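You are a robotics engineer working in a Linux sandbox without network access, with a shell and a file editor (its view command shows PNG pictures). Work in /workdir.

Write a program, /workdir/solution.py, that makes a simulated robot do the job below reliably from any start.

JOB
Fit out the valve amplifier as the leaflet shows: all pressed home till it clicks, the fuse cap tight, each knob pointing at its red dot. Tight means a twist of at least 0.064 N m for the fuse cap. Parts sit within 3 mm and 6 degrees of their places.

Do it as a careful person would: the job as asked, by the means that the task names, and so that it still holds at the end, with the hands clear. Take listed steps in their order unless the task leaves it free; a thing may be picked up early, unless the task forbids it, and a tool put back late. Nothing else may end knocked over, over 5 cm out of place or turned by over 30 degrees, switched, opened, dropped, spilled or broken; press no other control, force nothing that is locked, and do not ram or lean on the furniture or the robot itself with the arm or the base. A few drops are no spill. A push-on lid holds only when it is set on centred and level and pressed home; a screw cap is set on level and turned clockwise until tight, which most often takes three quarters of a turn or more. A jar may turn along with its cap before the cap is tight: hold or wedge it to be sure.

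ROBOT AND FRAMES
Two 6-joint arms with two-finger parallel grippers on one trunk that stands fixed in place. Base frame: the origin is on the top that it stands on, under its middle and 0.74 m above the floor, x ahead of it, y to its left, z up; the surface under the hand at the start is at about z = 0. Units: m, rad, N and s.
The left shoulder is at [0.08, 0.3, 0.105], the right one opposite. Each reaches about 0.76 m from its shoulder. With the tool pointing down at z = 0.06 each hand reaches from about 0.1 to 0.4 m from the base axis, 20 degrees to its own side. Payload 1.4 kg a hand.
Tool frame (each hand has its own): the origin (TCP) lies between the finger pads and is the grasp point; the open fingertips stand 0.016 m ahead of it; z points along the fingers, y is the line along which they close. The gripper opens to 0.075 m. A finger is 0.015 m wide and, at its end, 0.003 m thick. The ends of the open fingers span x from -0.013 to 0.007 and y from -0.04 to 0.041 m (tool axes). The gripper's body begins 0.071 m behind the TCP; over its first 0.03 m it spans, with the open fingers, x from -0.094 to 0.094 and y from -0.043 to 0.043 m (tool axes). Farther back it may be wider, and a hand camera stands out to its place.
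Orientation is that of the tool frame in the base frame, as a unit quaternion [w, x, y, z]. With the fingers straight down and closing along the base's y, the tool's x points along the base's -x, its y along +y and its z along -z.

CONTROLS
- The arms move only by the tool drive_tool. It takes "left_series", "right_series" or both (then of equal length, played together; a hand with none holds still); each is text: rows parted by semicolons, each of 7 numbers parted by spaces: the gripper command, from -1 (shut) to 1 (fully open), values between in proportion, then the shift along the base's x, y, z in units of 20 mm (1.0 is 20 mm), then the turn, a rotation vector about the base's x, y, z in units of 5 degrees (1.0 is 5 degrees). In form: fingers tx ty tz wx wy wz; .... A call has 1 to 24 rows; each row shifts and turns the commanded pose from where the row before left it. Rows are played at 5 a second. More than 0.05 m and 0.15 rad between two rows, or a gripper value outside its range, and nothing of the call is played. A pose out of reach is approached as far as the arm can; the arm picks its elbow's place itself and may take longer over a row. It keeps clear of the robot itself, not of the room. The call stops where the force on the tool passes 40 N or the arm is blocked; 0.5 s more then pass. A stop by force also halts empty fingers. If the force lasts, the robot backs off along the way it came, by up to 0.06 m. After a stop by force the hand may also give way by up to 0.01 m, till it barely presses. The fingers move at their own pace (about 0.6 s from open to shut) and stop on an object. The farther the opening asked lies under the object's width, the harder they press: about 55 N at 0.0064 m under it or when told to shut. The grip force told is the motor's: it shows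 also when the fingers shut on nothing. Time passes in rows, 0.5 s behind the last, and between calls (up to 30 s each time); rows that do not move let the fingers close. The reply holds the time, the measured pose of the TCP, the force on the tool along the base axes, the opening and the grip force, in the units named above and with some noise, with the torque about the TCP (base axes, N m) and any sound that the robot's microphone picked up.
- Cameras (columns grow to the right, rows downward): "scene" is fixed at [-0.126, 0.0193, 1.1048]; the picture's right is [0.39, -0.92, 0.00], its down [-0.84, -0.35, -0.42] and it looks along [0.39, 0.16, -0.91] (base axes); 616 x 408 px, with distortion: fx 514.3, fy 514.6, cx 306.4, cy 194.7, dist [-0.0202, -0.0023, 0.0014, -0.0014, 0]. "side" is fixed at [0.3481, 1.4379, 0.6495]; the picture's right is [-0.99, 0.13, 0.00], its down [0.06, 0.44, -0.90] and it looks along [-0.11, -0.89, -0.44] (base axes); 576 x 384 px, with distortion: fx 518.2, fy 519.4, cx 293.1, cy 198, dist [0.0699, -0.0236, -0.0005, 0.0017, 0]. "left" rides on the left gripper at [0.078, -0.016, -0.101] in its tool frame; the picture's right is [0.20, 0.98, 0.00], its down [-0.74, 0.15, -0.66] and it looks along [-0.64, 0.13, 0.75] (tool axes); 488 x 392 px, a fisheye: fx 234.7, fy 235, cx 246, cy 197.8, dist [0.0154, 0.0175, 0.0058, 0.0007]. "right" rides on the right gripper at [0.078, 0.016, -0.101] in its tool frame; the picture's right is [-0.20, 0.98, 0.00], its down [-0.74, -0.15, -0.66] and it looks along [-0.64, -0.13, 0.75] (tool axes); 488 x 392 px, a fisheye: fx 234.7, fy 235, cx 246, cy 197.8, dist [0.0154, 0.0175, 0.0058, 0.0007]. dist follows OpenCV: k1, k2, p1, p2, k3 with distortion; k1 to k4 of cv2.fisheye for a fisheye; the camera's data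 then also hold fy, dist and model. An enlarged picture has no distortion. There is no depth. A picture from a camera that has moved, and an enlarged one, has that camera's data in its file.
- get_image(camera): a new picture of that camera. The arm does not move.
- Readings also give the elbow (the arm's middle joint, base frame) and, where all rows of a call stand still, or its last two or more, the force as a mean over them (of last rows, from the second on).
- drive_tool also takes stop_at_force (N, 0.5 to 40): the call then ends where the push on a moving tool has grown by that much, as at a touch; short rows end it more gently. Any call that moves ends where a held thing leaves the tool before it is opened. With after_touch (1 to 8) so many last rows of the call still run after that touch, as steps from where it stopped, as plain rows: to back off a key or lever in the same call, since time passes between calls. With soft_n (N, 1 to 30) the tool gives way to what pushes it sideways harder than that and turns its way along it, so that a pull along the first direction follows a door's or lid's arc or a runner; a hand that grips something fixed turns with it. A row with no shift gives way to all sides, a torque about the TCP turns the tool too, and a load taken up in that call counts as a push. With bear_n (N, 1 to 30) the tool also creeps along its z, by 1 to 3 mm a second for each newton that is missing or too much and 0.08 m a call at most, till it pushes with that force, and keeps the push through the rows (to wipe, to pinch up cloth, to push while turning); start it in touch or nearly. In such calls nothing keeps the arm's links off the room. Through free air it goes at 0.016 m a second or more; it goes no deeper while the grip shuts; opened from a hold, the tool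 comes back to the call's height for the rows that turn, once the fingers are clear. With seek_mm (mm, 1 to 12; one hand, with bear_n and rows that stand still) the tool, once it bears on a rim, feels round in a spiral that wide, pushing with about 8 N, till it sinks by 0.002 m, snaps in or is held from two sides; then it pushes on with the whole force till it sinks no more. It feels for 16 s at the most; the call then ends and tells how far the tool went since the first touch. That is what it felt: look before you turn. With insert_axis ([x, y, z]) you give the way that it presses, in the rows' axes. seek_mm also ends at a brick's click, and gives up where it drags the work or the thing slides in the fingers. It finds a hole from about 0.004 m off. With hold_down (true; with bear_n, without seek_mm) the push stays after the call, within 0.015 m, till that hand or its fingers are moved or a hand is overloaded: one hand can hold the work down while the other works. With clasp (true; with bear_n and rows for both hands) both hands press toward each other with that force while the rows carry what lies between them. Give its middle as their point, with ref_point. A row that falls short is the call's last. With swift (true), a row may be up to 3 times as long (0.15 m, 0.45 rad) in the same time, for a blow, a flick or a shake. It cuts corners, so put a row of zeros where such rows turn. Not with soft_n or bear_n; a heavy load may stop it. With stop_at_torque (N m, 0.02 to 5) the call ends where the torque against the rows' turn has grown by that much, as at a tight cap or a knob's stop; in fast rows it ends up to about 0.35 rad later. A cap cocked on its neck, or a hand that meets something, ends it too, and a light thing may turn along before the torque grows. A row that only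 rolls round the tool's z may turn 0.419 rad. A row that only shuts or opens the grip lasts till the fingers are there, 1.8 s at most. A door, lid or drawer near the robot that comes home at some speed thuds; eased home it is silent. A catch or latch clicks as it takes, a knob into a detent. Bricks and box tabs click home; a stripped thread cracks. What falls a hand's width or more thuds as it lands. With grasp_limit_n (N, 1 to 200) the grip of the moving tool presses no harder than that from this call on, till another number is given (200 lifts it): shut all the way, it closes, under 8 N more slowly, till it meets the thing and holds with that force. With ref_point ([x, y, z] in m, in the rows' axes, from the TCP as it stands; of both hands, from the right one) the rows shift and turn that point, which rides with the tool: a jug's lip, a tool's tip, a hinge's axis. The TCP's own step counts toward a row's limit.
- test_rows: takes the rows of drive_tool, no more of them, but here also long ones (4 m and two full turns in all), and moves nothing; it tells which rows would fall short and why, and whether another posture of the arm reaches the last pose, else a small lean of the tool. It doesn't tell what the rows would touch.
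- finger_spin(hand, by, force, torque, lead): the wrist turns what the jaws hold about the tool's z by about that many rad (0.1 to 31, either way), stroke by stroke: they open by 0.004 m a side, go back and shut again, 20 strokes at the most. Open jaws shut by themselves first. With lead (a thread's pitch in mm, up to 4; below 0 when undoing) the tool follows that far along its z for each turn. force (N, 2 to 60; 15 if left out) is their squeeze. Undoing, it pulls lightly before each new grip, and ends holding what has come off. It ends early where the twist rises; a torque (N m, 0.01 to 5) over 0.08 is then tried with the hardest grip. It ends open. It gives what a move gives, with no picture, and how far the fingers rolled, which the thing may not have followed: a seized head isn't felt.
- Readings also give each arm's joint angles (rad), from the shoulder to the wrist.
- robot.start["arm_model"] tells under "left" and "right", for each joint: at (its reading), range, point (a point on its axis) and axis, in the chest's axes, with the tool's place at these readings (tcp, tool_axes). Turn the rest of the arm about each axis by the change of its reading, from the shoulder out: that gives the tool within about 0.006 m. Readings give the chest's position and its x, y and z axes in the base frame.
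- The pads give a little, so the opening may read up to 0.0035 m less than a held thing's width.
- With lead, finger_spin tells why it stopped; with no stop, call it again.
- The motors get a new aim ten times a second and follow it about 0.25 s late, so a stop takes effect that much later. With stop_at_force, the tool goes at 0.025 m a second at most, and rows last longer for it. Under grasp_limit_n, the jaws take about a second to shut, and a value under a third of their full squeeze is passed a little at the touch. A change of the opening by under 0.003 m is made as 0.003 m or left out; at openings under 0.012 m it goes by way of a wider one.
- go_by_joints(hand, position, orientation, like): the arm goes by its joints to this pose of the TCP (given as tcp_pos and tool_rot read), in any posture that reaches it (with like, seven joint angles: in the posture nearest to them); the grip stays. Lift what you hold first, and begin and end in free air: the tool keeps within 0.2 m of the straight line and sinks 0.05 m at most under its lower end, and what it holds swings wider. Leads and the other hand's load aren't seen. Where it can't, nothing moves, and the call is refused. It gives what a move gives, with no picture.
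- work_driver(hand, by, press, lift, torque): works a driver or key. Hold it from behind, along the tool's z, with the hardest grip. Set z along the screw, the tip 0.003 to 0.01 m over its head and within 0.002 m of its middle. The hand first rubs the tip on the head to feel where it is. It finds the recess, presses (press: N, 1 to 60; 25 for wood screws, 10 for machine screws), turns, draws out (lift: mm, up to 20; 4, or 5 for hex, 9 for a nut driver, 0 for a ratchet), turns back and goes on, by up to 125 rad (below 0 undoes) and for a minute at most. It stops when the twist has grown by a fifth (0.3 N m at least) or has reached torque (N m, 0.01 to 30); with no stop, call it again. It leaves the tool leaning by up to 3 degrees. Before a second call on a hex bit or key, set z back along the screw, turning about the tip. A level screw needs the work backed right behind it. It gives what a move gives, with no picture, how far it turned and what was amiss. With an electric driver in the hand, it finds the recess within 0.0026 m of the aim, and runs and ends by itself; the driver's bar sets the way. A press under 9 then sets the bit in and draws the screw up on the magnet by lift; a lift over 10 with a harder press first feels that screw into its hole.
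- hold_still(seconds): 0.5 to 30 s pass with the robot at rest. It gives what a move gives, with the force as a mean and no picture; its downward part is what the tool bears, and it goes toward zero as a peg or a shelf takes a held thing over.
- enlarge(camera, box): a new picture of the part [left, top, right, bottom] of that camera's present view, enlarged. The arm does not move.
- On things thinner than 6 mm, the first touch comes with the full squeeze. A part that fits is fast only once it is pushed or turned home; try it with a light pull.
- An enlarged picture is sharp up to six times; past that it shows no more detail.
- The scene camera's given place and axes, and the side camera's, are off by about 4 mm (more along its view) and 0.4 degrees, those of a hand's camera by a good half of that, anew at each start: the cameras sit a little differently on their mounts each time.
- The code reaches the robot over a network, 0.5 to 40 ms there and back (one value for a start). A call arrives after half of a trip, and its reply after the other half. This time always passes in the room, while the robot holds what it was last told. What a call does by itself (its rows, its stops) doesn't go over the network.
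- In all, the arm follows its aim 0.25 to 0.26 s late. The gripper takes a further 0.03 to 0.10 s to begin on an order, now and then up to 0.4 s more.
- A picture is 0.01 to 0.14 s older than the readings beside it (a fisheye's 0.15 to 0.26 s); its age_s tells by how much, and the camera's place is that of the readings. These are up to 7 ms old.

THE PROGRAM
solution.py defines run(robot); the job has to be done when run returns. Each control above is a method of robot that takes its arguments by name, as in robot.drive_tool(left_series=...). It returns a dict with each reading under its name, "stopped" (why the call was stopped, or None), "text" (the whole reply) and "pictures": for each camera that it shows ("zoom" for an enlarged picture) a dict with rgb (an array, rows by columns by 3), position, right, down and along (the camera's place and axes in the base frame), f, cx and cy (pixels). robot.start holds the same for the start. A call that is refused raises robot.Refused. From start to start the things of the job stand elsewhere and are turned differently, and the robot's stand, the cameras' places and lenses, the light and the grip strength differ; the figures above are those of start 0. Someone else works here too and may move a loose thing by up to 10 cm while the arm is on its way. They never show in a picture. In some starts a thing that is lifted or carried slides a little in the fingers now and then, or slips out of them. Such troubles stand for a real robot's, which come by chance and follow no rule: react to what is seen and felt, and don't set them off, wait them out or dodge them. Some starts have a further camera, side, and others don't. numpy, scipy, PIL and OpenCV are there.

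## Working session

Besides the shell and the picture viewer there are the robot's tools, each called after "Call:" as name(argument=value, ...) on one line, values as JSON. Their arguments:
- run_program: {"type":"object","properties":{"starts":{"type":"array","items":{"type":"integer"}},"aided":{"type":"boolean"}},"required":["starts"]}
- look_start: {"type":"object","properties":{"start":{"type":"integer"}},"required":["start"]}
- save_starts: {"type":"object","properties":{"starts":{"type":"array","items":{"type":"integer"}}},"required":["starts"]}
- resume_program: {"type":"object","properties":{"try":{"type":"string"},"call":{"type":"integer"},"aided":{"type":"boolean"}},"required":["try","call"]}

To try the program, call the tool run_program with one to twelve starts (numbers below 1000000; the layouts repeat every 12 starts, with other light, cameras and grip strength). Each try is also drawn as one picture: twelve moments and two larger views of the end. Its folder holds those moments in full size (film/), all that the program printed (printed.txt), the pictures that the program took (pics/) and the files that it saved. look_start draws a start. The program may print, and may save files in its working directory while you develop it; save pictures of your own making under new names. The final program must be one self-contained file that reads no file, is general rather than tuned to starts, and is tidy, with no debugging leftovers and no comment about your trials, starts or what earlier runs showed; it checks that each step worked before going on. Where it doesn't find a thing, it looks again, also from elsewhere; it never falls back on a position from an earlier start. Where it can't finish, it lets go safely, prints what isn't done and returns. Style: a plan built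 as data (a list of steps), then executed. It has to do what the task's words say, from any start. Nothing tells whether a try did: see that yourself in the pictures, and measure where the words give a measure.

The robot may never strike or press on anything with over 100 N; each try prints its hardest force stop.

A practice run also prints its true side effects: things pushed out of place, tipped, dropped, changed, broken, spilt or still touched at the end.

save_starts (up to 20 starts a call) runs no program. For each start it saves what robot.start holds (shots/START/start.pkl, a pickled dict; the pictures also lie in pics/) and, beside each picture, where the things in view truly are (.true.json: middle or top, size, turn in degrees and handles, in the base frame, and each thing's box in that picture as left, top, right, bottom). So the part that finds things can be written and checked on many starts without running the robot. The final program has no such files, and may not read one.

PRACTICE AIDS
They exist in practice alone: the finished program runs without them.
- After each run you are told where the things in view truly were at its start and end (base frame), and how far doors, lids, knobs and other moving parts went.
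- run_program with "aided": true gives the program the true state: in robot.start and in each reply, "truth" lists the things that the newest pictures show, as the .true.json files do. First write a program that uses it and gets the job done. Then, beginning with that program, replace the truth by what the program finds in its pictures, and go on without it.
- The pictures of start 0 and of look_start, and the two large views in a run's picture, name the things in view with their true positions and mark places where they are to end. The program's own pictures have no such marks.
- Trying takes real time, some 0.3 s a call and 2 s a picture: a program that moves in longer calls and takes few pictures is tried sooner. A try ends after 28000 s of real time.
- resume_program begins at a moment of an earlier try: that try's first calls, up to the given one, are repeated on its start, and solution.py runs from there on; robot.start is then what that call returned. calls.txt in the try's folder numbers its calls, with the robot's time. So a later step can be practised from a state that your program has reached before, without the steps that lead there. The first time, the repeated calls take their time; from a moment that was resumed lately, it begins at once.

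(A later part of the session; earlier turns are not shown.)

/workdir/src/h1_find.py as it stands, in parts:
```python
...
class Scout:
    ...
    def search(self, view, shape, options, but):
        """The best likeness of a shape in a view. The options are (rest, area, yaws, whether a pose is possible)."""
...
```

Call:
run_program(starts=[107,111,115,116,117,118,119,120,121,122,123,124], aided=true)

```text
start 107: the program ran to its end; ended at 1919 s after 1600 calls; force stops 0; side effects: none; picture: runs/030_start107/film.png
truly, at the start (base frame, m): valve amplifier chassis middle [0.248, 0.069, 0.057], turned 3.0 degrees; ceramic fuse middle [0.25, -0.173, 0.024], turned -61.0 degrees; output valve middle [0.123, 0.43, 0.015], turned -49.0 degrees; output valve middle [0.305, 0.385, 0.052], turned -90.0 degrees; rectifier valve middle [0.245, 0.315, 0.056], turned -90.0 degrees; preamp valve middle [0.18, 0.315, 0.042], turned -90.0 degrees; valve shield middle [0.277, -0.092, 0.052], turned -61.0 degrees; preamp valve middle [0.31, 0.315, 0.042], turned -90.0 degrees; valve shield middle [0.333, -0.194, 0.052], turned -61.0 degrees; pointer knob middle [0.168, -0.152, 0.029], turned -61.0 degrees; pointer knob middle [0.196, -0.203, 0.029], turned -61.0 degrees; pointer knob middle [0.224, -0.254, 0.029], turned -61.0 degrees; fuse cap middle [0.278, -0.224, 0.033], turned -61.0 degrees; pilot lens middle [0.222, -0.122, 0.029], turned -61.0 degrees; valve block middle [0.245, 0.35, 0.01], turned -90.0 degrees; red band t-shirt middle [0.377, -0.473, 0.037], its own corners (two of the hem, then the upper outer ends) [[0.436, -0.447, 0.001], [0.386, -0.494, 0.001], [0.272, -0.461, 0.006], [0.351, -0.432, 0.001]], the middle of its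 top edge [0.365, -0.459, 0.076], 16% lying open
truly, at the end (base frame, m): valve amplifier chassis middle [0.248, 0.069, 0.057], turned 3.0 degrees; output valve middle [0.19, 0.114, 0.1], turned 177.0 degrees; output valve middle [0.246, 0.117, 0.101], turned -101.0 degrees; rectifier valve middle [0.302, 0.12, 0.104], turned -147.0 degrees; preamp valve middle [0.118, 0.027, 0.09], turned 78.0 degrees; valve shield middle [0.167, 0.051, 0.09], turned -72.0 degrees; preamp valve middle [0.167, 0.051, 0.09], turned -162.0 degrees; valve shield middle [0.118, 0.027, 0.09], turned -13.0 degrees; pointer knob middle [0.266, 0.018, 0.068], turned 4.0 degrees; pointer knob middle [0.321, 0.02, 0.068], turned 3.0 degrees; pointer knob middle [0.211, 0.015, 0.068], turned 3.0 degrees; fuse cap middle [0.349, 0.062, 0.083], turned 3.0 degrees; pilot lens middle [0.386, 0.024, 0.068], turned -87.0 degrees
1.7]
   inspect([right knob cost 1.7 lean 10 play 14 on chassis]) ->  TRUE [ 0.3 -0.8] z -1 tilt 0 yaw 0
 back_off() @1594 t 1903 cpu 213
The amplifier is fitted out.
END calls 1600 t 1919.1 cpu 214
..................................................................................................................................................................................................................................................................................................................................................................................................................................................................................................................................................................................................................................................................................................................................................................................................................................................................................................................................................................................................................................................................................................................................................................................................................................................................................................................................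..........................................................................................................................................................................................................................................................................................................................................................................................................................................................................................................................................................................................................................................................................................................................................................................................................................................................................................................................................................................................................................................................

start 111: the program ran to its end; ended at 2201 s after 1836 calls; force stops 0; side effects: none; picture: runs/030_start111/film.png
truly, at the start (base frame, m): valve amplifier chassis middle [0.269, 0.071, 0.057], turned 82.0 degrees; ceramic fuse middle [0.245, -0.25, 0.024], turned -104.0 degrees; output valve middle [0.17, 0.448, 0.015], turned -110.0 degrees; output valve middle [0.314, 0.376, 0.052], turned -96.0 degrees; rectifier valve middle [0.247, 0.312, 0.056], turned -96.0 degrees; preamp valve middle [0.182, 0.319, 0.042], turned -96.0 degrees; valve shield middle [0.319, -0.208, 0.052], turned -104.0 degrees; preamp valve middle [0.311, 0.306, 0.042], turned -96.0 degrees; valve shield middle [0.292, -0.321, 0.052], turned -104.0 degrees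; pointer knob middle [0.199, -0.179, 0.029], turned -104.0 degrees; pointer knob middle [0.185, -0.235, 0.029], turned -104.0 degrees; pointer knob middle [0.171, -0.292, 0.029], turned -104.0 degrees; fuse cap middle [0.232, -0.306, 0.033], turned -104.0 degrees; pilot lens middle [0.259, -0.193, 0.029], turned -104.0 degrees; valve block middle [0.25, 0.347, 0.01], turned -96.0 degrees; amplifier parts board middle [0.245, -0.25, 0.01], turned -104.0 degrees
truly, at the end (base frame, m): valve amplifier chassis middle [0.269, 0.071, 0.057], turned 82.0 degrees; output valve middle [0.214, 0.022, 0.1], turned 61.0 degrees; output valve middle [0.222, 0.078, 0.1], turned 157.0 degrees; rectifier valve middle [0.229, 0.133, 0.104], turned -83.0 degrees; preamp valve middle [0.286, -0.064, 0.09], turned -156.0 degrees; valve shield middle [0.286, -0.064, 0.09], turned -38.0 degrees; preamp valve middle [0.272, -0.012, 0.09], turned -98.0 degrees; valve shield middle [0.272, -0.012, 0.09], turned -98.0 degrees; pointer knob middle [0.315, 0.025, 0.068], turned 83.0 degrees; pointer knob middle [0.323, 0.079, 0.068], turned 85.0 degrees; pointer knob middle [0.33, 0.134, 0.068], turned 86.0 degrees; fuse cap middle [0.294, 0.169, 0.083], turned -53.0 degrees; pilot lens middle [0.338, 0.198, 0.068], turned -142.0 degrees
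  1.8]
   inspect([right knob cost 1.8 lean 30 play 14 on chassis]) ->  TRUE [0.9 0.4] z -1 tilt 0 yaw 4
 back_off() @1829 t 2183 cpu 289
The amplifier is fitted out.
END calls 1836 t 2200.8 cpu 290
.........................................................................................................................................................................................................................................................................................................................................................................................................................................................................................................................................................................................................................................................................................................................................................................................................................................................................................................................................................................................................................................................................................................................................................................................................................................................................................................................................................................................................................................................................................................................................................................................................................................................................................................................................................................................................................................................................................................................................................................................................................................................................................................................................................................................................................................................................................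...................................................................................................

start 115: the program ran to its end; ended at 1893 s after 1627 calls; force stops 0; side effects: none; picture: runs/030_start115/film.png
truly, at the start (base frame, m): valve amplifier chassis middle [0.24, 0.085, 0.057], turned 79.0 degrees; ceramic fuse middle [0.283, -0.254, 0.024], turned -87.0 degrees; output valve middle [0.161, 0.449, 0.015], turned 72.0 degrees; output valve middle [0.305, 0.385, 0.052], turned -90.0 degrees; rectifier valve middle [0.245, 0.315, 0.056], turned -90.0 degrees; preamp valve middle [0.18, 0.315, 0.042], turned -90.0 degrees; valve shield middle [0.342, -0.193, 0.052], turned -87.0 degrees; preamp valve middle [0.31, 0.315, 0.042], turned -90.0 degrees; valve shield middle [0.347, -0.309, 0.052], turned -87.0 degrees; pointer knob middle [0.218, -0.2, 0.029], turned -87.0 degrees; pointer knob middle [0.221, -0.258, 0.029], turned -87.0 degrees; pointer knob middle [0.224, -0.315, 0.029], turned -87.0 degrees; fuse cap middle [0.286, -0.312, 0.033], turned -87.0 degrees; pilot lens middle [0.28, -0.197, 0.029], turned -87.0 degrees; amplifier parts board middle [0.283, -0.254, 0.01], turned -87.0 degrees; valve block middle [0.245, 0.35, 0.01], turned -90.0 degrees
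truly, at the end (base frame, m): valve amplifier chassis middle [0.24, 0.085, 0.057], turned 79.0 degrees; ceramic fuse middle [0.271, 0.18, 0.075], turned -42.0 degrees; output valve middle [0.182, 0.04, 0.1], turned 13.0 degrees; output valve middle [0.193, 0.095, 0.1], turned -176.0 degrees; rectifier valve middle [0.204, 0.149, 0.104], turned -101.0 degrees; preamp valve middle [0.248, -0.051, 0.09], turned -146.0 degrees; valve shield middle [0.248, -0.051, 0.09], turned -12.0 degrees; preamp valve middle [0.238, 0.002, 0.09], turned -101.0 degrees; valve shield middle [0.238, 0.002, 0.09], turned 18.0 degrees; pointer knob middle [0.305, 0.144, 0.068], turned 83.0 degrees; pointer knob middle [0.294, 0.09, 0.068], turned 83.0 degrees; pointer knob middle [0.283, 0.036, 0.068], turned 76.0 degrees; fuse cap middle [0.271, 0.181, 0.083], turned -11.0 degrees; pilot lens middle [0.318, 0.207, 0.068], turned -131.0 degrees
2.6]
   inspect([right knob cost 1.8 lean 30 play 14 on chassis]) ->  TRUE [ 0.3 -0.5] z -1 tilt 0 yaw 4
 back_off() @1620 t 1875 cpu 235
The amplifier is fitted out.
END calls 1627 t 1892.6 cpu 235
............................................................................................................................................................................................................................................................................................................................................................................................................................................................................................................................................................................................................................................................................................................................................................................................................................................................................................................................................................................................................................................................................................................................................................................................................................................................................................................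................................................................................................................................................................................................................................................................................................................................................................................................................................................................................................................................................................................................................................................................................................................................................................................................................................................................................................................................................................................................................................................................................

start 116: the program ran to its end; ended at 1665 s after 1397 calls; force stops 0; side effects: none; picture: runs/030_start116/film.png
truly, at the start (base frame, m): valve amplifier chassis middle [0.247, 0.021, 0.057], turned -166.0 degrees; ceramic fuse middle [0.324, -0.249, 0.024], turned -88.0 degrees; output valve middle [0.198, 0.381, 0.052], turned -87.0 degrees; output valve middle [0.317, 0.387, 0.052], turned -87.0 degrees; rectifier valve middle [0.261, 0.314, 0.056], turned -87.0 degrees; preamp valve middle [0.196, 0.311, 0.042], turned -87.0 degrees; valve shield middle [0.384, -0.188, 0.052], turned -88.0 degrees; preamp valve middle [0.326, 0.317, 0.042], turned -87.0 degrees; valve shield middle [0.388, -0.304, 0.052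], turned -88.0 degrees; pointer knob middle [0.26, -0.193, 0.029], turned -88.0 degrees; pointer knob middle [0.262, -0.251, 0.029], turned -88.0 degrees; pointer knob middle [0.264, -0.309, 0.029], turned -88.0 degrees; fuse cap middle [0.326, -0.306, 0.033], turned -88.0 degrees; pilot lens middle [0.322, -0.191, 0.029], turned -88.0 degrees; amplifier parts board middle [0.324, -0.249, 0.01], turned -88.0 degrees; valve block middle [0.259, 0.349, 0.01], turned -87.0 degrees
truly, at the end (base frame, m): valve amplifier chassis middle [0.247, 0.021, 0.057], turned -166.0 degrees; output valve middle [0.259, -0.026, 0.101], turned -76.0 degrees; output valve middle [0.313, -0.012, 0.1], turned -106.0 degrees; rectifier valve middle [0.205, -0.039, 0.104], turned -91.0 degrees; preamp valve middle [0.367, 0.087, 0.09], turned 29.0 degrees; valve shield middle [0.367, 0.088, 0.09], turned -91.0 degrees; preamp valve middle [0.323, 0.055, 0.09], turned -150.0 degrees; valve shield middle [0.323, 0.055, 0.09], turned -1.0 degrees; pointer knob middle [0.22, 0.068, 0.068], turned -166.0 degrees; pointer knob middle [0.167, 0.054, 0.068], turned -165.0 degrees; pointer knob middle [0.273, 0.081, 0.068], turned -165.0 degrees; fuse cap middle [0.147, 0.008, 0.083], turned -1.0 degrees; pilot lens middle [0.104, 0.038, 0.068], turned 150.0 degrees
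 0.2]
   inspect([right knob cost 1.4 lean 0 play 14 on chassis]) ->  TRUE [-0.4  0.6] z -1 tilt 0 yaw 1
 back_off() @1391 t 1648 cpu 129
The amplifier is fitted out.
END calls 1397 t 1665.5 cpu 130
.........................................................................................................................................................................................................................................................................................................................................................................................................................................................................................................................................................................................................................................................................................................................................................................................................................................................................................................................................................................................................................................................................................................................................................................................................................................................................................................................................................................................................................................................................................................................................................................................................................................................................................................................................................................................................................................................................................................................................................................................................................................................................................................................................................................................................................................................................................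...................................................................................................

start 117: the program ran to its end; ended at 1794 s after 1537 calls; force stops 1, the hardest at 40 N; side effects: none; picture: runs/030_start117/film.png
truly, at the start (base frame, m): valve amplifier chassis middle [0.291, -0.221, 0.057], turned -74.0 degrees; ceramic fuse middle [0.267, -0.551, 0.024], turned -110.0 degrees; output valve middle [0.125, 0.148, 0.015], turned -43.0 degrees; output valve middle [0.305, 0.085, 0.052], turned -90.0 degrees; rectifier valve middle [0.245, 0.015, 0.056], turned -90.0 degrees; preamp valve middle [0.18, 0.015, 0.042], turned -90.0 degrees; valve shield middle [0.346, -0.518, 0.052], turned -110.0 degrees; preamp valve middle [0.31, 0.015, 0.042], turned -90.0 degrees; valve shield middle [0.306, -0.627, 0.052], turned -110.0 degrees; pointer knob middle [0.229, -0.476, 0.029], turned -110.0 degrees; pointer knob middle [0.209, -0.53, 0.029], turned -110.0 degrees; pointer knob middle [0.189, -0.585, 0.029], turned -110.0 degrees; fuse cap middle [0.248, -0.606, 0.033], turned -110.0 degrees; pilot lens middle [0.287, -0.497, 0.029], turned -110.0 degrees; blue shorts middle [0.414, 0.347, 0.031], its own corners (two of the hem, then the upper outer ends) [[0.381, 0.294, 0.001], [0.481, 0.255, 0.001], [0.483, 0.431, 0.001], [0.352, 0.374, 0.002]], the middle of its top edge [0.329, 0.432, 0.001], 20% lying open; amplifier leaflet middle [0.566, -0.413, 0.133], turned -95.0 degrees
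truly, at the end (base frame, m): valve amplifier chassis middle [0.291, -0.221, 0.057], turned -74.0 degrees; ceramic fuse middle [0.308, -0.32, 0.075], turned -162.0 degrees; output valve middle [0.322, -0.154, 0.101], turned 175.0 degrees; output valve middle [0.337, -0.208, 0.1], turned -179.0 degrees; rectifier valve middle [0.353, -0.261, 0.104], turned -91.0 degrees; preamp valve middle [0.255, -0.146, 0.09], turned -148.0 degrees; valve shield middle [0.255, -0.146, 0.09], turned -59.0 degrees; preamp valve middle [0.221, -0.104, 0.09], turned -13.0 degrees; valve shield middle [0.221, -0.104, 0.09], turned 31.0 degrees; pointer knob middle [0.245, -0.25, 0.068], turned -74.0 degrees; pointer knob middle [0.23, -0.197, 0.068], turned -73.0 degrees; pointer knob middle [0.261, -0.303, 0.068], turned -73.0 degrees; fuse cap middle [0.307, -0.32, 0.083], turned -164.0 degrees; pilot lens middle [0.279, -0.365, 0.068], turned -104.0 degrees
  1.7]
   inspect([right knob cost 1.8 lean 10 play 14 on chassis]) ->  TRUE [0.6 0.6] z -1 tilt 0 yaw 1
 back_off() @1532 t 1782 cpu 190
The amplifier is fitted out.
END calls 1537 t 1794.3 cpu 190
.........................................................................................................................................................................................................................................................................................................................................................................................................................................................................................................................................................................................................................................................................................................................................................................................................................................................................................................................................................................................................................................................................................................................................................................................................................................................................................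...................................................................................................................................................................................................................................................................................................................................................................................................................................................................................................................................................................................................................................................................................................................................................................................................................................................................................................................................................................................................................................................................................................

start 118: the program ran to its end; ended at 1986 s after 1645 calls; force stops 0; side effects: none; picture: runs/030_start118/film.png
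truly, at the start (base frame, m): valve amplifier chassis middle [0.286, 0.32, 0.057], turned 85.0 degrees; ceramic fuse middle [0.313, -0.003, 0.024], turned -88.0 degrees; output valve middle [0.11, 0.678, 0.015], turned 9.0 degrees; output valve middle [0.311, 0.634, 0.052], turned -89.0 degrees; rectifier valve middle [0.252, 0.563, 0.056], turned -89.0 degrees; preamp valve middle [0.187, 0.562, 0.042], turned -89.0 degrees; valve shield middle [0.373, 0.058, 0.052], turned -88.0 degrees; preamp valve middle [0.317, 0.564, 0.042], turned -89.0 degrees; valve shield middle [0.378, -0.058, 0.052], turned -88.0 degrees; pointer knob middle [0.249, 0.053, 0.029], turned -88.0 degrees; pointer knob middle [0.251, -0.005, 0.029], turned -88.0 degrees; pointer knob middle [0.254, -0.063, 0.029], turned -88.0 degrees; fuse cap middle [0.316, -0.061, 0.033], turned -88.0 degrees; pilot lens middle [0.311, 0.055, 0.029], turned -88.0 degrees; red band t-shirt middle [0.377, -0.223, 0.037], its own corners (two of the hem, then the upper outer ends) [[0.436, -0.197, 0.001], [0.386, -0.244, 0.001], [0.272, -0.211, 0.006], [0.351, -0.182, 0.001]], the middle of its top edge [0.365, -0.209, 0.076], 16% lying open; amplifier leaflet middle [0.548, 0.144, 0.133], turned -84.0 degrees
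truly, at the end (base frame, m): valve amplifier chassis middle [0.286, 0.32, 0.057], turned 85.0 degrees; ceramic fuse middle [0.306, 0.419, 0.075], turned -20.0 degrees; output valve middle [0.233, 0.268, 0.1], turned 26.0 degrees; output valve middle [0.238, 0.324, 0.1], turned -80.0 degrees; rectifier valve middle [0.243, 0.38, 0.104], turned -171.0 degrees; preamp valve middle [0.309, 0.186, 0.09], turned 176.0 degrees; valve shield middle [0.293, 0.237, 0.09], turned -51.0 degrees; preamp valve middle [0.293, 0.237, 0.09], turned -79.0 degrees; valve shield middle [0.309, 0.186, 0.09], turned -139.0 degrees; pointer knob middle [0.339, 0.331, 0.068], turned 84.0 degrees; pointer knob middle [0.334, 0.276, 0.068], turned 84.0 degrees; pointer knob middle [0.343, 0.385, 0.068], turned 85.0 degrees; fuse cap middle [0.306, 0.419, 0.083], turned -35.0 degrees; pilot lens middle [0.349, 0.45, 0.068], turned -50.0 degrees
  0. ]
   inspect([left knob cost 1.7 lean 0 play 14 on chassis]) ->  TRUE [-0.3  0.9] z -1 tilt 0 yaw 0
 back_off() @1640 t 1975 cpu 265
The amplifier is fitted out.
END calls 1645 t 1986.4 cpu 265
...............................................................................................................................................................................................................................................................................................................................................................................................................................................................................................................................................................................................................................................................................................................................................................................................................................................................................................................................................................................................................................................................................................................................................................................................................................................................................................................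.............................................................................................................................................................................................................................................................................................................................................................................................................................................................................................................................................................................................................................................................................................................................................................................................................................................................................................................................................................................................................................................................................

start 119: the program ran to its end; ended at 1878 s after 1575 calls; force stops 1, the hardest at 40 N; side effects: none; picture: runs/030_start119/film.png
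truly, at the start (base frame, m): valve amplifier chassis middle [0.248, 0.069, 0.057], turned 3.0 degrees; output valve middle [0.123, 0.43, 0.015], turned -49.0 degrees; output valve middle [0.305, 0.385, 0.052], turned -90.0 degrees; rectifier valve middle [0.245, 0.315, 0.056], turned -90.0 degrees; preamp valve middle [0.18, 0.315, 0.042], turned -90.0 degrees; valve shield middle [0.277, -0.092, 0.052], turned -61.0 degrees; preamp valve middle [0.31, 0.315, 0.042], turned -90.0 degrees; valve shield middle [0.333, -0.194, 0.052], turned -61.0 degrees; pointer knob middle [0.168, -0.152, 0.029], turned -61.0 degrees; pointer knob middle [0.196, -0.203, 0.029], turned -61.0 degrees; pointer knob middle [0.224, -0.254, 0.029], turned -61.0 degrees; fuse cap middle [0.278, -0.224, 0.033], turned -61.0 degrees; pilot lens middle [0.222, -0.122, 0.029], turned -61.0 degrees; valve block middle [0.245, 0.35, 0.01], turned -90.0 degrees; red band t-shirt middle [0.377, -0.473, 0.037], its own corners (two of the hem, then the upper outer ends) [[0.436, -0.447, 0.001], [0.386, -0.494, 0.001], [0.272, -0.461, 0.006], [0.351, -0.432, 0.001]], the middle of its top edge [0.365, -0.459, 0.076], 16% lying open; amplifier parts board middle [0.25, -0.173, 0.01], turned -61.0 degrees
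truly, at the end (base frame, m): valve amplifier chassis middle [0.248, 0.069, 0.057], turned 3.0 degrees; output valve middle [0.19, 0.114, 0.1], turned 177.0 degrees; output valve middle [0.246, 0.117, 0.101], turned -102.0 degrees; rectifier valve middle [0.302, 0.12, 0.104], turned -148.0 degrees; preamp valve middle [0.118, 0.027, 0.09], turned 78.0 degrees; valve shield middle [0.167, 0.051, 0.09], turned -72.0 degrees; preamp valve middle [0.167, 0.051, 0.09], turned -162.0 degrees; valve shield middle [0.118, 0.027, 0.09], turned -13.0 degrees; pointer knob middle [0.266, 0.018, 0.068], turned 4.0 degrees; pointer knob middle [0.321, 0.02, 0.068], turned 3.0 degrees; pointer knob middle [0.211, 0.015, 0.068], turned 3.0 degrees; fuse cap middle [0.349, 0.062, 0.083], turned 3.0 degrees; pilot lens middle [0.386, 0.024, 0.068], turned -86.0 degrees
1.1]
   inspect([right knob cost 1.6 lean 11 play 14 on chassis]) ->  TRUE [ 0.3 -0.8] z -1 tilt 0 yaw 0
 back_off() @1569 t 1862 cpu 226
The amplifier is fitted out.
END calls 1575 t 1878.2 cpu 226
...................................................................................................................................................................................................................................................................................................................................................................................................................................................................................................................................................................................................................................................................................................................................................................................................................................................................................................................................................................................................................................................................................................................................................................................................................................................................................................................................................................................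.........................................................................................................................................................................................................................................................................................................................................................................................................................................................................................................................................................................................................................................................................................................................................................................................................................................................................................................................................................................................................

start 120: the program ran to its end; ended at 2082 s after 1663 calls; force stops 0; side effects: none; picture: runs/030_start120/film.png
truly, at the start (base frame, m): valve amplifier chassis middle [0.293, 0.282, 0.057], turned -83.0 degrees; ceramic fuse middle [0.286, -0.048, 0.024], turned -59.0 degrees; output valve middle [0.137, 0.647, 0.015], turned -55.0 degrees; output valve middle [0.305, 0.585, 0.052], turned -90.0 degrees; rectifier valve middle [0.245, 0.515, 0.056], turned -90.0 degrees; preamp valve middle [0.18, 0.515, 0.042], turned -90.0 degrees; valve shield middle [0.309, 0.034, 0.052], turned -59.0 degrees; preamp valve middle [0.31, 0.515, 0.042], turned -90.0 degrees; valve shield middle [0.369, -0.065, 0.052], turned -59.0 degrees; pointer knob middle [0.203, -0.03, 0.029], turned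 -59.0 degrees; pointer knob middle [0.233, -0.08, 0.029], turned -59.0 degrees; pointer knob middle [0.263, -0.13, 0.029], turned -59.0 degrees; fuse cap middle [0.316, -0.097, 0.033], turned -59.0 degrees; pilot lens middle [0.256, 0.002, 0.029], turned -59.0 degrees; red band t-shirt middle [0.377, -0.272, 0.037], its own corners (two of the hem, then the upper outer ends) [[0.436, -0.247, 0.001], [0.386, -0.294, 0.001], [0.271, -0.261, 0.006], [0.351, -0.232, 0.001]], the middle of its top edge [0.363, -0.255, 0.073], 17% lying open; amplifier leaflet middle [0.556, 0.133, 0.133], turned -84.0 degrees
truly, at the end (base frame, m): valve amplifier chassis middle [0.293, 0.282, 0.057], turned -83.0 degrees; output valve middle [0.334, 0.344, 0.101], turned -103.0 degrees; output valve middle [0.34, 0.288, 0.1], turned 157.0 degrees; rectifier valve middle [0.347, 0.232, 0.104], turned -174.0 degrees; preamp valve middle [0.269, 0.362, 0.09], turned 158.0 degrees; valve shield middle [0.269, 0.362, 0.09], turned -53.0 degrees; preamp valve middle [0.242, 0.409, 0.09], turned -53.0 degrees; valve shield middle [0.242, 0.409, 0.09], turned -38.0 degrees; pointer knob middle [0.243, 0.261, 0.068], turned -83.0 degrees; pointer knob middle [0.236, 0.316, 0.068], turned -83.0 degrees; pointer knob middle [0.25, 0.207, 0.068], turned -82.0 degrees; fuse cap middle [0.293, 0.182, 0.083], turned -58.0 degrees; pilot lens middle [0.257, 0.142, 0.068], turned -53.0 degrees; valve block middle [0.247, 0.551, 0.01], turned -90.0 degrees
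 0.9]
   inspect([left knob cost 1.5 lean 10 play 14 on chassis]) ->  TRUE [-0.8  0.2] z -1 tilt 0 yaw 1
 back_off() @1657 t 2069 cpu 273
The amplifier is fitted out.
END calls 1663 t 2082.2 cpu 273
.........................................................................................................................................................................................................................................................................................................................................................................................................................................................................................................................................................................................................................................................................................................................................................................................................................................................................................................................................................................................................................................................................................................................................................................................................................................................................................................................................................................................................................................................................................................................................................................................................................................................................................................................................................................................................................................................................................................................................................................................................................................................................................................................................................................................................................................................................................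...................................................................................................

start 121: the program ran to its end; ended at 1781 s after 1569 calls; force stops 0; side effects: none; picture: runs/030_start121/film.png
truly, at the start (base frame, m): valve amplifier chassis middle [0.251, 0.059, 0.057], turned 0.0 degrees; ceramic fuse middle [0.29, -0.169, 0.024], turned -71.0 degrees; output valve middle [0.116, 0.435, 0.015], turned -95.0 degrees; output valve middle [0.305, 0.385, 0.052], turned -90.0 degrees; rectifier valve middle [0.245, 0.315, 0.056], turned -90.0 degrees; preamp valve middle [0.18, 0.315, 0.042], turned -90.0 degrees; valve shield middle [0.329, -0.094, 0.052], turned -71.0 degrees; preamp valve middle [0.31, 0.315, 0.042], turned -90.0 degrees; valve shield middle [0.367, -0.203, 0.052], turned -71.0 degrees; pointer knob middle [0.212, -0.134, 0.029], turned -71.0 degrees; pointer knob middle [0.231, -0.189, 0.029], turned -71.0 degrees; pointer knob middle [0.25, -0.244, 0.029], turned -71.0 degrees; fuse cap middle [0.309, -0.223, 0.033], turned -71.0 degrees; pilot lens middle [0.271, -0.114, 0.029], turned -71.0 degrees; valve block middle [0.245, 0.35, 0.01], turned -90.0 degrees; red band t-shirt middle [0.377, -0.473, 0.037], its own corners (two of the hem, then the upper outer ends) [[0.436, -0.447, 0.001], [0.386, -0.494, 0.001], [0.272, -0.461, 0.006], [0.351, -0.432, 0.001]], the middle of its top edge [0.365, -0.459, 0.076], 16% lying open
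truly, at the end (base frame, m): valve amplifier chassis middle [0.251, 0.059, 0.057], turned 0.0 degrees; output valve middle [0.195, 0.107, 0.1], turned 131.0 degrees; output valve middle [0.251, 0.107, 0.1], turned -105.0 degrees; rectifier valve middle [0.307, 0.107, 0.104], turned -165.0 degrees; preamp valve middle [0.119, 0.024, 0.09], turned 74.0 degrees; valve shield middle [0.169, 0.045, 0.09], turned -104.0 degrees; preamp valve middle [0.169, 0.045, 0.09], turned -165.0 degrees; valve shield middle [0.119, 0.024, 0.09], turned -120.0 degrees; pointer knob middle [0.211, 0.007, 0.068], turned 0.0 degrees; pointer knob middle [0.321, 0.007, 0.068], turned 1.0 degrees; pointer knob middle [0.266, 0.007, 0.068], turned -1.0 degrees; fuse cap middle [0.351, 0.047, 0.083], turned 0.0 degrees; pilot lens middle [0.386, 0.007, 0.068], turned -105.0 degrees
.4  1.8]
   inspect([right knob cost 1.6 lean 10 play 14 on chassis]) ->  TRUE [0. 0.] z -1 tilt 0 yaw 1
 back_off() @1563 t 1764 cpu 208
The amplifier is fitted out.
END calls 1569 t 1781.5 cpu 208
..............................................................................................................................................................................................................................................................................................................................................................................................................................................................................................................................................................................................................................................................................................................................................................................................................................................................................................................................................................................................................................................................................................................................................................................................................................................................................................................................................................................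..............................................................................................................................................................................................................................................................................................................................................................................................................................................................................................................................................................................................................................................................................................................................................................................................................................................................................................................................................................................................................

start 122: the program ran to its end; ended at 1828 s after 1592 calls; force stops 0; side effects: none; picture: runs/030_start122/film.png
truly, at the start (base frame, m): valve amplifier chassis middle [0.302, 0.084, 0.057], turned -99.0 degrees; ceramic fuse middle [0.241, -0.215, 0.024], turned -96.0 degrees; output valve middle [0.185, 0.385, 0.052], turned -90.0 degrees; output valve middle [0.305, 0.385, 0.052], turned -90.0 degrees; rectifier valve middle [0.245, 0.315, 0.056], turned -90.0 degrees; preamp valve middle [0.18, 0.315, 0.042], turned -90.0 degrees; valve shield middle [0.308, -0.164, 0.052], turned -96.0 degrees; preamp valve middle [0.31, 0.315, 0.042], turned -90.0 degrees; valve shield middle [0.297, -0.279, 0.052], turned -96.0 degrees; pointer knob middle [0.185, -0.151, 0.029],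 turned -96.0 degrees; pointer knob middle [0.179, -0.209, 0.029], turned -96.0 degrees; pointer knob middle [0.173, -0.267, 0.029], turned -96.0 degrees; fuse cap middle [0.235, -0.273, 0.033], turned -96.0 degrees; pilot lens middle [0.247, -0.158, 0.029], turned -96.0 degrees; valve block middle [0.245, 0.35, 0.01], turned -90.0 degrees; red band t-shirt middle [0.377, -0.473, 0.037], its own corners (two of the hem, then the upper outer ends) [[0.436, -0.447, 0.001], [0.386, -0.494, 0.001], [0.272, -0.461, 0.006], [0.351, -0.432, 0.001]], the middle of its top edge [0.365, -0.459, 0.076], 16% lying open
truly, at the end (base frame, m): valve amplifier chassis middle [0.302, 0.084, 0.057], turned -99.0 degrees; output valve middle [0.358, 0.132, 0.1], turned -159.0 degrees; output valve middle [0.35, 0.077, 0.1], turned 141.0 degrees; rectifier valve middle [0.341, 0.021, 0.104], turned -98.0 degrees; preamp valve middle [0.288, 0.22, 0.09], turned -24.0 degrees; valve shield middle [0.301, 0.167, 0.09], turned -114.0 degrees; preamp valve middle [0.301, 0.167, 0.09], turned -129.0 degrees; valve shield middle [0.288, 0.22, 0.09], turned -159.0 degrees; pointer knob middle [0.257, 0.131, 0.068], turned -99.0 degrees; pointer knob middle [0.248, 0.077, 0.068], turned -101.0 degrees; pointer knob middle [0.24, 0.023, 0.068], turned -98.0 degrees; fuse cap middle [0.275, -0.013, 0.083], turned 82.0 degrees; pilot lens middle [0.23, -0.041, 0.068], turned 6.0 degrees
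 0.4]
   inspect([right knob cost 1.4 lean 0 play 14 on chassis]) ->  TRUE [-0.1  0.3] z -1 tilt 0 yaw 1
 back_off() @1586 t 1812 cpu 162
The amplifier is fitted out.
END calls 1592 t 1827.7 cpu 163
.........................................................................................................................................................................................................................................................................................................................................................................................................................................................................................................................................................................................................................................................................................................................................................................................................................................................................................................................................................................................................................................................................................................................................................................................................................................................................................................................................................................................................................................................................................................................................................................................................................................................................................................................................................................................................................................................................................................................................................................................................................................................................................................................................................................................................................................................................................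...................................................................................................

start 123: the program ran to its end; ended at 2120 s after 1816 calls; force stops 1, the hardest at 40 N; side effects: none; picture: runs/030_start123/film.png
truly, at the start (base frame, m): valve amplifier chassis middle [0.269, 0.071, 0.057], turned 82.0 degrees; ceramic fuse middle [0.245, -0.25, 0.024], turned -104.0 degrees; output valve middle [0.17, 0.448, 0.015], turned -110.0 degrees; output valve middle [0.314, 0.376, 0.052], turned -96.0 degrees; rectifier valve middle [0.247, 0.312, 0.056], turned -96.0 degrees; preamp valve middle [0.182, 0.319, 0.042], turned -96.0 degrees; valve shield middle [0.319, -0.208, 0.052], turned -104.0 degrees; preamp valve middle [0.311, 0.306, 0.042], turned -96.0 degrees; valve shield middle [0.292, -0.321, 0.052], turned -104.0 degrees; pointer knob middle [0.199, -0.179, 0.029], turned -104.0 degrees; pointer knob middle [0.185, -0.235, 0.029], turned -104.0 degrees; pointer knob middle [0.171, -0.292, 0.029], turned -104.0 degrees; fuse cap middle [0.232, -0.306, 0.033], turned -104.0 degrees; pilot lens middle [0.259, -0.193, 0.029], turned -104.0 degrees; valve block middle [0.25, 0.347, 0.01], turned -96.0 degrees; amplifier parts board middle [0.245, -0.25, 0.01], turned -104.0 degrees
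truly, at the end (base frame, m): valve amplifier chassis middle [0.269, 0.071, 0.057], turned 82.0 degrees; ceramic fuse middle [0.295, 0.169, 0.075], turned -82.0 degrees; output valve middle [0.214, 0.022, 0.101], turned 32.0 degrees; output valve middle [0.222, 0.078, 0.1], turned 157.0 degrees; rectifier valve middle [0.229, 0.133, 0.104], turned -172.0 degrees; preamp valve middle [0.286, -0.064, 0.09], turned -157.0 degrees; valve shield middle [0.286, -0.064, 0.09], turned -38.0 degrees; preamp valve middle [0.272, -0.012, 0.09], turned -98.0 degrees; valve shield middle [0.272, -0.012, 0.09], turned -98.0 degrees; pointer knob middle [0.315, 0.025, 0.068], turned 83.0 degrees; pointer knob middle [0.323, 0.079, 0.068], turned 85.0 degrees; pointer knob middle [0.33, 0.134, 0.068], turned 86.0 degrees; fuse cap middle [0.294, 0.169, 0.083], turned -42.0 degrees; pilot lens middle [0.339, 0.198, 0.068], turned -142.0 degrees
  2. ]
   inspect([right knob cost 2.5 lean 30 play 14 on chassis]) ->  TRUE [0.9 0.4] z -1 tilt 0 yaw 4
 back_off() @1809 t 2103 cpu 290
The amplifier is fitted out.
END calls 1816 t 2119.8 cpu 291
......................................................................................................................................................................................................................................................................................................................................................................................................................................................................................................................................................................................................................................................................................................................................................................................................................................................................................................................................................................................................................................................................................................................................................................................................................................................................................................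......................................................................................................................................................................................................................................................................................................................................................................................................................................................................................................................................................................................................................................................................................................................................................................................................................................................................................................................................................................................................................................................................................

start 124: the program ran to its end; ended at 1715 s after 1519 calls; force stops 0; side effects: none; picture: runs/030_start124/film.png
truly, at the start (base frame, m): valve amplifier chassis middle [0.277, 0.288, 0.057], turned -83.0 degrees; ceramic fuse middle [0.271, -0.025, 0.024], turned -90.0 degrees; output valve middle [0.06, 0.631, 0.015], turned 80.0 degrees; output valve middle [0.255, 0.585, 0.052], turned -90.0 degrees; rectifier valve middle [0.195, 0.515, 0.056], turned -90.0 degrees; preamp valve middle [0.13, 0.515, 0.042], turned -90.0 degrees; valve shield middle [0.332, 0.034, 0.052], turned -90.0 degrees; preamp valve middle [0.26, 0.515, 0.042], turned -90.0 degrees; valve shield middle [0.333, -0.082, 0.052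], turned -90.0 degrees; pointer knob middle [0.208, 0.033, 0.029], turned -90.0 degrees; pointer knob middle [0.209, -0.025, 0.029], turned -90.0 degrees; pointer knob middle [0.209, -0.083, 0.029], turned -90.0 degrees; fuse cap middle [0.271, -0.083, 0.033], turned -90.0 degrees; pilot lens middle [0.27, 0.033, 0.029], turned -90.0 degrees; red band t-shirt middle [0.327, -0.273, 0.037], its own corners (two of the hem, then the upper outer ends) [[0.386, -0.247, 0.001], [0.336, -0.294, 0.001], [0.222, -0.261, 0.006], [0.301, -0.232, 0.001]], the middle of its top edge [0.315, -0.259, 0.076], 16% lying open; amplifier leaflet middle [0.527, 0.141, 0.133], turned -92.0 degrees
truly, at the end (base frame, m): valve amplifier chassis middle [0.277, 0.289, 0.057], turned -83.0 degrees; ceramic fuse middle [0.277, 0.188, 0.075], turned -98.0 degrees; output valve middle [0.318, 0.35, 0.1], turned 92.0 degrees; output valve middle [0.324, 0.294, 0.1], turned 142.0 degrees; rectifier valve middle [0.331, 0.239, 0.104], turned -174.0 degrees; preamp valve middle [0.253, 0.368, 0.09], turned 141.0 degrees; valve shield middle [0.253, 0.368, 0.09], turned -83.0 degrees; preamp valve middle [0.227, 0.416, 0.09], turned -53.0 degrees; valve shield middle [0.226, 0.416, 0.09], turned -53.0 degrees; pointer knob middle [0.227, 0.268, 0.068], turned -83.0 degrees; pointer knob middle [0.22, 0.322, 0.068], turned -83.0 degrees; pointer knob middle [0.233, 0.213, 0.068], turned -84.0 degrees; fuse cap middle [0.277, 0.188, 0.083], turned -23.0 degrees; pilot lens middle [0.241, 0.148, 0.068], turned -83.0 degrees; valve block middle [0.196, 0.551, 0.01], turned -90.0 degrees
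 0.3]
   inspect([left knob cost 2.0 lean 0 play 14 on chassis]) ->  TRUE [ 0.1 -0.9] z -1 tilt 0 yaw -1
 back_off() @1513 t 1700 cpu 187
The amplifier is fitted out.
END calls 1519 t 1715.0 cpu 187
.........................................................................................................................................................................................................................................................................................................................................................................................................................................................................................................................................................................................................................................................................................................................................................................................................................................................................................................................................................................................................................................................................................................................................................................................................................................................................................................................................................................................................................................................................................................................................................................................................................................................................................................................................................................................................................................................................................................................................................................................................................................................................................................................................................................................................................................................................................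...................................................................................................
```

```bash
cd /workdir; for d in runs/030_start*; do echo "== $d"; grep -E "^[a-z][a-z ]+: |stopped|thud|Traceback" $d/printed.txt | cut -c1-150; done; grep -h "^      reach" runs/030*/printed.txt | cut -c1-230 | head -50
```

```text
== runs/030_start107
== runs/030_start111
rectifier valve: the rectifier valve does not click home
left output valve: the valve block is not where it was
left output valve: the output valve does not click home
== runs/030_start115
right knob: the hand does not get to the knob
== runs/030_start116
== runs/030_start117
rectifier valve: the rectifier valve does not click home
   !502 drive_tool ['heard: snap', 'stopped in row 4 (right hand): the force on the tool passed its limit at 40 N (the readings are from after the sto
== runs/030_start118
   !419 drive_tool ['heard: thud', 'stopped in row 23 (left hand): the held thing left the tool; the commanded pose is now the measured one']
left output valve: the left arm was stopped: stopped in row 23 (left hand): the held thing left the tool; the commanded pose is now the measured one
== runs/030_start119
   !164 drive_tool ['heard: snap', 'stopped in row 3 (left hand): the force on the tool passed its limit at 40 N (the readings are from after the stop
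== runs/030_start120
left output valve: the output valve can't be set down as it is held
fuse cap: the fuse cap is not where it was
== runs/030_start121
== runs/030_start122
fuse: the fuse does not go down
right knob: the knob is not where it was
== runs/030_start123
left output valve: the valve block is not where it was
   !533 drive_tool ['heard: snap', 'stopped in row 2 (left hand): the force on the tool passed its limit at 40 N (the readings are from after the stop
left knob: the knob can't be set down as it is held
left knob: the knob can't be set down as it is held
== runs/030_start124
      reach right @932 [-0.3 -0.6 -3. ] [-0.1  0.1 -1.5] [-0.6 -0.4 -0.9] [-0.3  0.5  2.1] [0.4 0.5 2.1] [ 0.  -0.2 -1.9]
      reach left @1116 [-0.1  1.1 -2.3] [-0.9  0.7 -1.8] [ 0.9 -0.1  2.9] [-0.3  0.2 -2.5]
      reach left @730 [ 0.5 -1.3  1. ] [-0.9 -1.  -1.8] [ 0.5 -0.1 -1.4] [-0.4  1.6 -1.9] [-0.7  0.6  0.8]
      reach right @974 [-0.9 -0.6 -1. ] [0.6 0.6 3.7] [ 0.9 -0.8 -3.5] [-0.3  0.7  2.6] [-0.8  0.3  0.8]
      reach right @1043 [-0.1  0.6 -7.5] [0.2 0.8 2.9] [ 0.7 -1.4  3.2] [-1.7  0.4  1.4] [-0.2  0.4 -0.6]
      reach right @1054 [ 0.4 -0.1 -2.4] [-0.2  0.8  0.4] [ 0.  -0.5 -1.8] [0.3 0.7 4.1] [-0.7 -0.9 -3.8] [-0.3  0.4  4.2] [-1.5  0.2 -3.1] [0.3 0.4 3.3]
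      reach right @1065 [ 0.2 -0.1 -1.3] [-0.1  0.1  1.8] [0.2 0.3 2.5] [-1.9  0.4  0.7] [ 1.7 -0.7  0.9] [ 0.5 -0.6 -2.1] [0.6 0.8 0.6]
      reach right @1644 [ 0.8 -1.   3.1] [-0.   0.1  1. ] [-0.1  0.5  0.7] [-0.5 -1.5 -2.4] [0.1 1.5 0.2]
      reach right @1789 [-0.2  0.3  3.8] [0.8 0.2 2.8] [-0.  -0.1 -2.8] [ 0.3 -0.3 -2.3] [-1.  -0.1  1.2]
      reach left @386 [ 0.6 -0.5 -0.1] [ 1.2 -0.3 -0.6] [-0.9  0.2 -1.7] [-1.7 -0.2 -1.7] [0.4 0.6 1.1]
      reach right @787 [ 0.8  1.  -1.7] [ 0.6 -0.5 -2.8] [ 0.8 -0.7  1.5] [-0.8  0.9  1.7] [ 0.  -0.5  0.9]
      reach left @1469 [ 0.  -0.1  1.7] [ 0.8  0.3 -0.1] [ 0.7  0.3 -0.4] [ 0.  -0.3  3.4] [ 0.6 -0.1 -0.2]
      reach left @1480 [-0.   1.2 -3.4] [-1.2 -0.8  0.6] [ 0.9  0.1 -0.2] [0.4 0.2 2.4] [ 0.9 -0.2  2. ] [ 0.9  1.3 -3.7] [ 0.1 -2.1  5.9] [-1.1  0.6 -2.8]
      reach right @1584 [ 0.3  1.  -3.7] [0.6 0.5 2.5] [-0.4  0.4 -0.5] [-0.3 -0.5 -2.1] [0.5 0.3 0.2]
      reach left @96 [ 0.1 -0.1 -3.2] [-0.   0.6  0.4] [-0.   1.3  2.3] [ 0.2 -0.7  1.9] [ 0.7 -0.  -1.6]
      reach left @411 [ 0.8 -0.1  1.3] [-0.6 -0.2  0.2] [ 0.1 -1.1  0.1] [-0.   0.8 -1.9] [ 0.4  0.6 -0.7]
      reach right @572 [ 1.1  0.  -4.6] [0.7 1.4 1.5] [ 0.6 -1.  -1.9] [-0.3 -1.1  5. ] [1.7 0.3 0.7]
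      reach right @589 [ 0.7 -0.1 -0.4] [-0.5  0.4  0.5] [-0.5  0.4  0.5] [-0.3 -0.6  2.8] [0.5 0.3 2.4] [-0.5 -0.2 -1.4]
      reach right @746 [-0.6  1.3  1.3] [-0.5  0.9  1. ] [-0.6 -1.1 -1.8] [-0.2 -0.9 -1.8] [-0.   0.5  0.2]
      reach left @1079 [ 0.7  0.2 -1.5] [-0.4 -0.6  0.3] [0.4 1.2 1.2] [0.9 0.4 5. ] [-1.4 -0.2 -0.1]
      reach left @1089 [-0.1 -0.2  1.6] [ 1.6  1.  -2.1] [-0.4  0.6 -2.7] [-0.4 -0.7  2.5] [-1.3 -1.6  1.4] [-0.3  1.7 -1.8] [-0.4 -0.4 -0.8]
      reach right @1194 [ 0.5 -1.2 -2.3] [-0.4  0.1 -1. ] [-0.4 -0.5 -0.4] [-0.1  0.6  2.9] [0.1 0.7 0.7]
      reach right @691 [ 1.3 -0.8  2.2] [-0.1  0.4 -0.7] [ 0.2  0.5 -0.9] [ 0.1 -0.6 -2. ] [-0.1 -0.1 -1.8]
      reach right @872 [-1.  -1.8  0.7] [-0.3  1.2 -2. ] [ 0.6  1.3 -1.5] [ 1.6 -0.7  1.2] [ 0.3  0.1 -0.1]
      reach left @352 [-0.9 -0.3 -0.2] [ 0.1 -1.  -0. ] [-0.1 -0.   0.9] [0.8 0.4 3. ] [ 1.  -0.6  0.7]
      reach left @1575 [0.3 0.4 1.3] [-0.1 -0.3  1. ] [ 0.  -0.3 -1.2] [-0.7 -0.6 -2.1] [ 0.7  0.2 -2.1] [ 0.   0.4 -0.3]
      reach right @816 [ 2.1 -0.5 -0.7] [-0.7  0.3 -2.5] [ 0.1 -0.9 -1. ] [0.6 1.2 2.4] [-0.2 -1.7 -1.9] [-0.3  0.6 -0.4]
      reach right @898 [0.  0.6 2.3] [-0.7 -0.  -0.9] [ 0.6 -1.3  1.2] [-0.1  0.6  2.3] [ 0.5 -0.2  0.7]
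      reach left @1256 [-0.  -1.3  1.6] [-0.9  0.2 -1.4] [-0.6  1.4 -1. ] [ 0.1 -1.2  2.3] [ 0.5  0.1 -1.5]
      reach left @1281 [0.1 0.  1.1] [ 0.6 -0.4  1. ] [ 0.6 -0.4  1. ] [ 0.4  0.7 -2.3] [-0.   0.6 -2.3] [-0.6  0.9 -1.3]
      reach left @1412 [ 0.1 -0.8  1.9] [ 0.1 -0.4 -1.6] [-0.6 -0.1 -0.9] [-0.   0.3  2.1] [0.1 0.1 0.9]
      reach left @326 [0.7 0.4 0.2] [-0.8  0.3 -1.6] [-0.6 -0.2 -1.5] [ 0.7 -1.2 -1.6] [-0.7 -0.6 -0.1]
      reach left @687 [-0.  -0.4 -0.4] [ 0.1  1.1 -0.7] [-0.7 -0.9  0.8] [ 0.4 -0.4 -3.4] [ 0.4  0.4 -1.6]
      reach left @1331 [ 0.  -0.5  2.1] [0.1 0.1 0.7] [-0.5 -0.3 -1.5] [-0.7 -0.7 -1.9] [ 0.   1.3 -0.1]
      reach left @564 [0.5 0.1 1.5] [-0.8  0.3 -0.5] [0.  0.3 2.9] [ 0.2 -0.7  2.1] [-0.7 -0.1 -0.9]
      reach right @929 [-0.7  0.5  3.3] [-0.1  1.  -0.3] [ 0.7  1.  -0.2] [ 0.3 -0.8 -2.9] [-0.2 -1.3 -1.6] [-0.5  0.6  2. ] [-0.3 -0.6  2.4] [-0.3  0.8  0.7]
      reach left @1266 [-0.2  0.5 -1.2] [-0.4  0.2 -0.8] [ 0.5 -0.4  1. ] [ 0.5 -1.   1.8] [ 0.1  0.5 -1.4]
      reach left @1297 [0.  0.7 0.1] [-0.5 -0.1  1.5] [ 0.1 -0.8  0.8] [-0.8  0.4 -3. ] [ 0.7 -1.2  2.7] [ 0.  -0.1 -1. ]
      reach left @1346 [-0.3 -1.   3.1] [ 0.   1.  -2.7] [ 0.1  0.3 -1.8] [ 0.5 -0.4  2.1] [ 0.4 -0.2 -0.4]
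      reach left @438 [ 0.2 -0.2  2.2] [-0.   0.9 -0.9] [ 1.1 -0.4  1.8] [-0.3 -1.1  2. ] [-0.3  1.6 -3.7] [-0.5 -1.4  2.9] [ 0.3  0.3 -0.4]
      reach left @1318 [ 0.8  1.3 -0.2] [ 1.2 -0.8  2.8] [ 1.2  1.  -1.2] [ 1.1 -0.9  2.2] [-1.8  0.8 -4.5] [-1.2 -0.1  1.5]
      reach left @1333 [ 0.2 -0.8  0.2] [-0.3 -0.4 -0.5] [-0.2  1.2 -1.7] [-0.4 -0.3  2.9] [ 0.6 -0.   0. ]
      reach left @100 [-0.8  0.5  0. ] [-0.7  1.  -0.3] [-0.5  0.3 -0.2] [ 0.1 -0.9 -1.9] [ 0.1 -0.   0.3]
      reach left @435 [-0.9  1.6 -3.1] [-0.7  0.6 -0.6] [ 0.4 -0.8  1.5] [ 2.  -0.   1.5] [-0.3  0.2  0.2]
      reach right @908 [ 0.8  0.1 -3.9] [-0.9 -0.7  0.5] [ 1.1 -0.1  3.5] [0.3 0.9 2. ] [ 0.5 -1.1 -2.4] [-0.5 -0.1 -2.9] [0.3 0.2 1.8]
      reach left @1370 [ 0.3 -0.7  1.2] [ 0.3 -0.4 -0.7] [-0.2  0.9 -2.4] [-0.9  0.8 -2.8] [ 0.7  1.2 -1.8] [-0.5 -1.   2.6] [-0.9  0.3 -0.1]
      reach right @1771 [ 0.9 -0.3 -3.4] [-0.4  0.   2.4] [ 0.3 -0.7  0.4] [-2.8  0.5  2.5] [-0.3  0.7  2.4] [-1.   1.5 -0.5]
      reach left @322 [0.4 0.2 1.7] [0.4 1.1 1.5] [-1.  -1.6 -1.5] [-1.3 -1.  -1.5] [ 0.7  0.3 -0.2]
      reach left @538 [ 1.4 -0.1  1.1] [ 0.3 -0.6 -0.2] [ 0.9  0.5 -1.3] [-1.1 -0.1 -1.7] [ 0.3 -0.6  0.9]
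      reach left @546 [ 0.6 -1.8  4.1] [ 0.8 -0.4 -0.6] [-0.  -0.3 -1.5] [-1.   0.5 -2. ] [-1.3  0.6 -1.2]
```

```bash
cd /workdir; for d in runs/029_start* runs/030_start*; do echo -n "${d:5} "; grep -B1 "inspect(.* knob" $d/printed.txt | python -c "
import sys,re
L=[l for l in sys.stdin if l.strip()!='--']
o=[]
for a,b in zip(L[::2],L[1::2]):
    g=re.findall(r'\[([^\]]*)\]',a); m=re.search(r'lean (\d+).*yaw (-?\d+)',b)
    o.append(f\"L{m[1] if m else '?'} gauge {g[-1].split()[-1] if g else '?'} true {m[2] if m else '?'}\")
print(' | '.join(o))"; done
```

```text
029_start103 L10 gauge 0.3 true 0 | L30 gauge 2.8 true 4 | L20 gauge -0.2 true -1
029_start104 L1 gauge 1.3 true 0 | L10 gauge -1.3 true -1 | L0 gauge -0.4 true 1
029_start105 L0 gauge 1.3 true 1 | L0 gauge 0.6 true 0 | L11 gauge 2.2 true 2
029_start106 L0 gauge 0.6 true 0 | L0 gauge -0.2 true -1 | L0 gauge -0.2 true 0
029_start107 
029_start108 L0 gauge 1.2 true 1 | L0 gauge 0.7 true 0 | L30 gauge -1.9 true -2
029_start109 L0 gauge 0.8 true 0 | L0 gauge -0.3 true 0 | L10 gauge 1.4 true 1
029_start110 L31 gauge -1. true -1 | L10 gauge -3.9 true -4 | L1 gauge 0.5 true 1
029_start111 
029_start112 L0 gauge 1. true 0 | L1 gauge 1.4 true 0 | L0 gauge 0.3 true -1
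029_start113 L9 gauge 0.2 true 0 | L1 gauge 0.7 true 0 | L30 gauge -2.1 true -1
029_start114 L10 gauge -0.1 true -1 | L0 gauge 1.2 true 0 | L0 gauge 0.8 true -1
030_start107 L0 gauge 0.3 true 0 | L20 gauge 1.3 true 1 | L10 gauge 1.7 true 0
030_start111 L0 gauge 0.2 true 1 | L30 gauge 1.5 true 3 | L30 gauge 1.8 true 4
030_start115 L10 gauge -1.7 true -3 | L30 gauge 2.3 true 4 | L30 gauge 2.6 true 4
030_start116 L1 gauge 0.7 true 1 | L10 gauge -0.2 true 0 | L0 gauge 0.2 true 1
030_start117 L0 gauge 0.9 true 1 | L1 gauge 0.6 true 0 | L10 gauge 1.7 true 1
030_start118 L0 gauge 0.4 true -1 | L0 gauge 0.3 true -1 | L0 gauge 0. true 0
030_start119 L0 gauge 1. true 0 | L10 gauge 1.2 true 1 | L11 gauge 1.1 true 0
030_start120 L0 gauge 1.1 true 0 | L1 gauge 1.2 true 0 | L10 gauge 0.9 true 1
030_start121 L0 gauge -0.2 true 0 | L1 gauge -0.5 true -1 | L10 gauge 1.8 true 1
030_start122 L10 gauge 0.7 true 0 | L10 gauge -1.3 true -2 | L0 gauge 0.4 true 1
030_start123 L10 gauge 1. true 1 | L30 gauge 1.5 true 3 | L30 gauge 2. true 4
030_start124 L0 gauge 1.5 true 0 | L0 gauge 1.2 true 0 | L0 gauge 0.3 true -1
```

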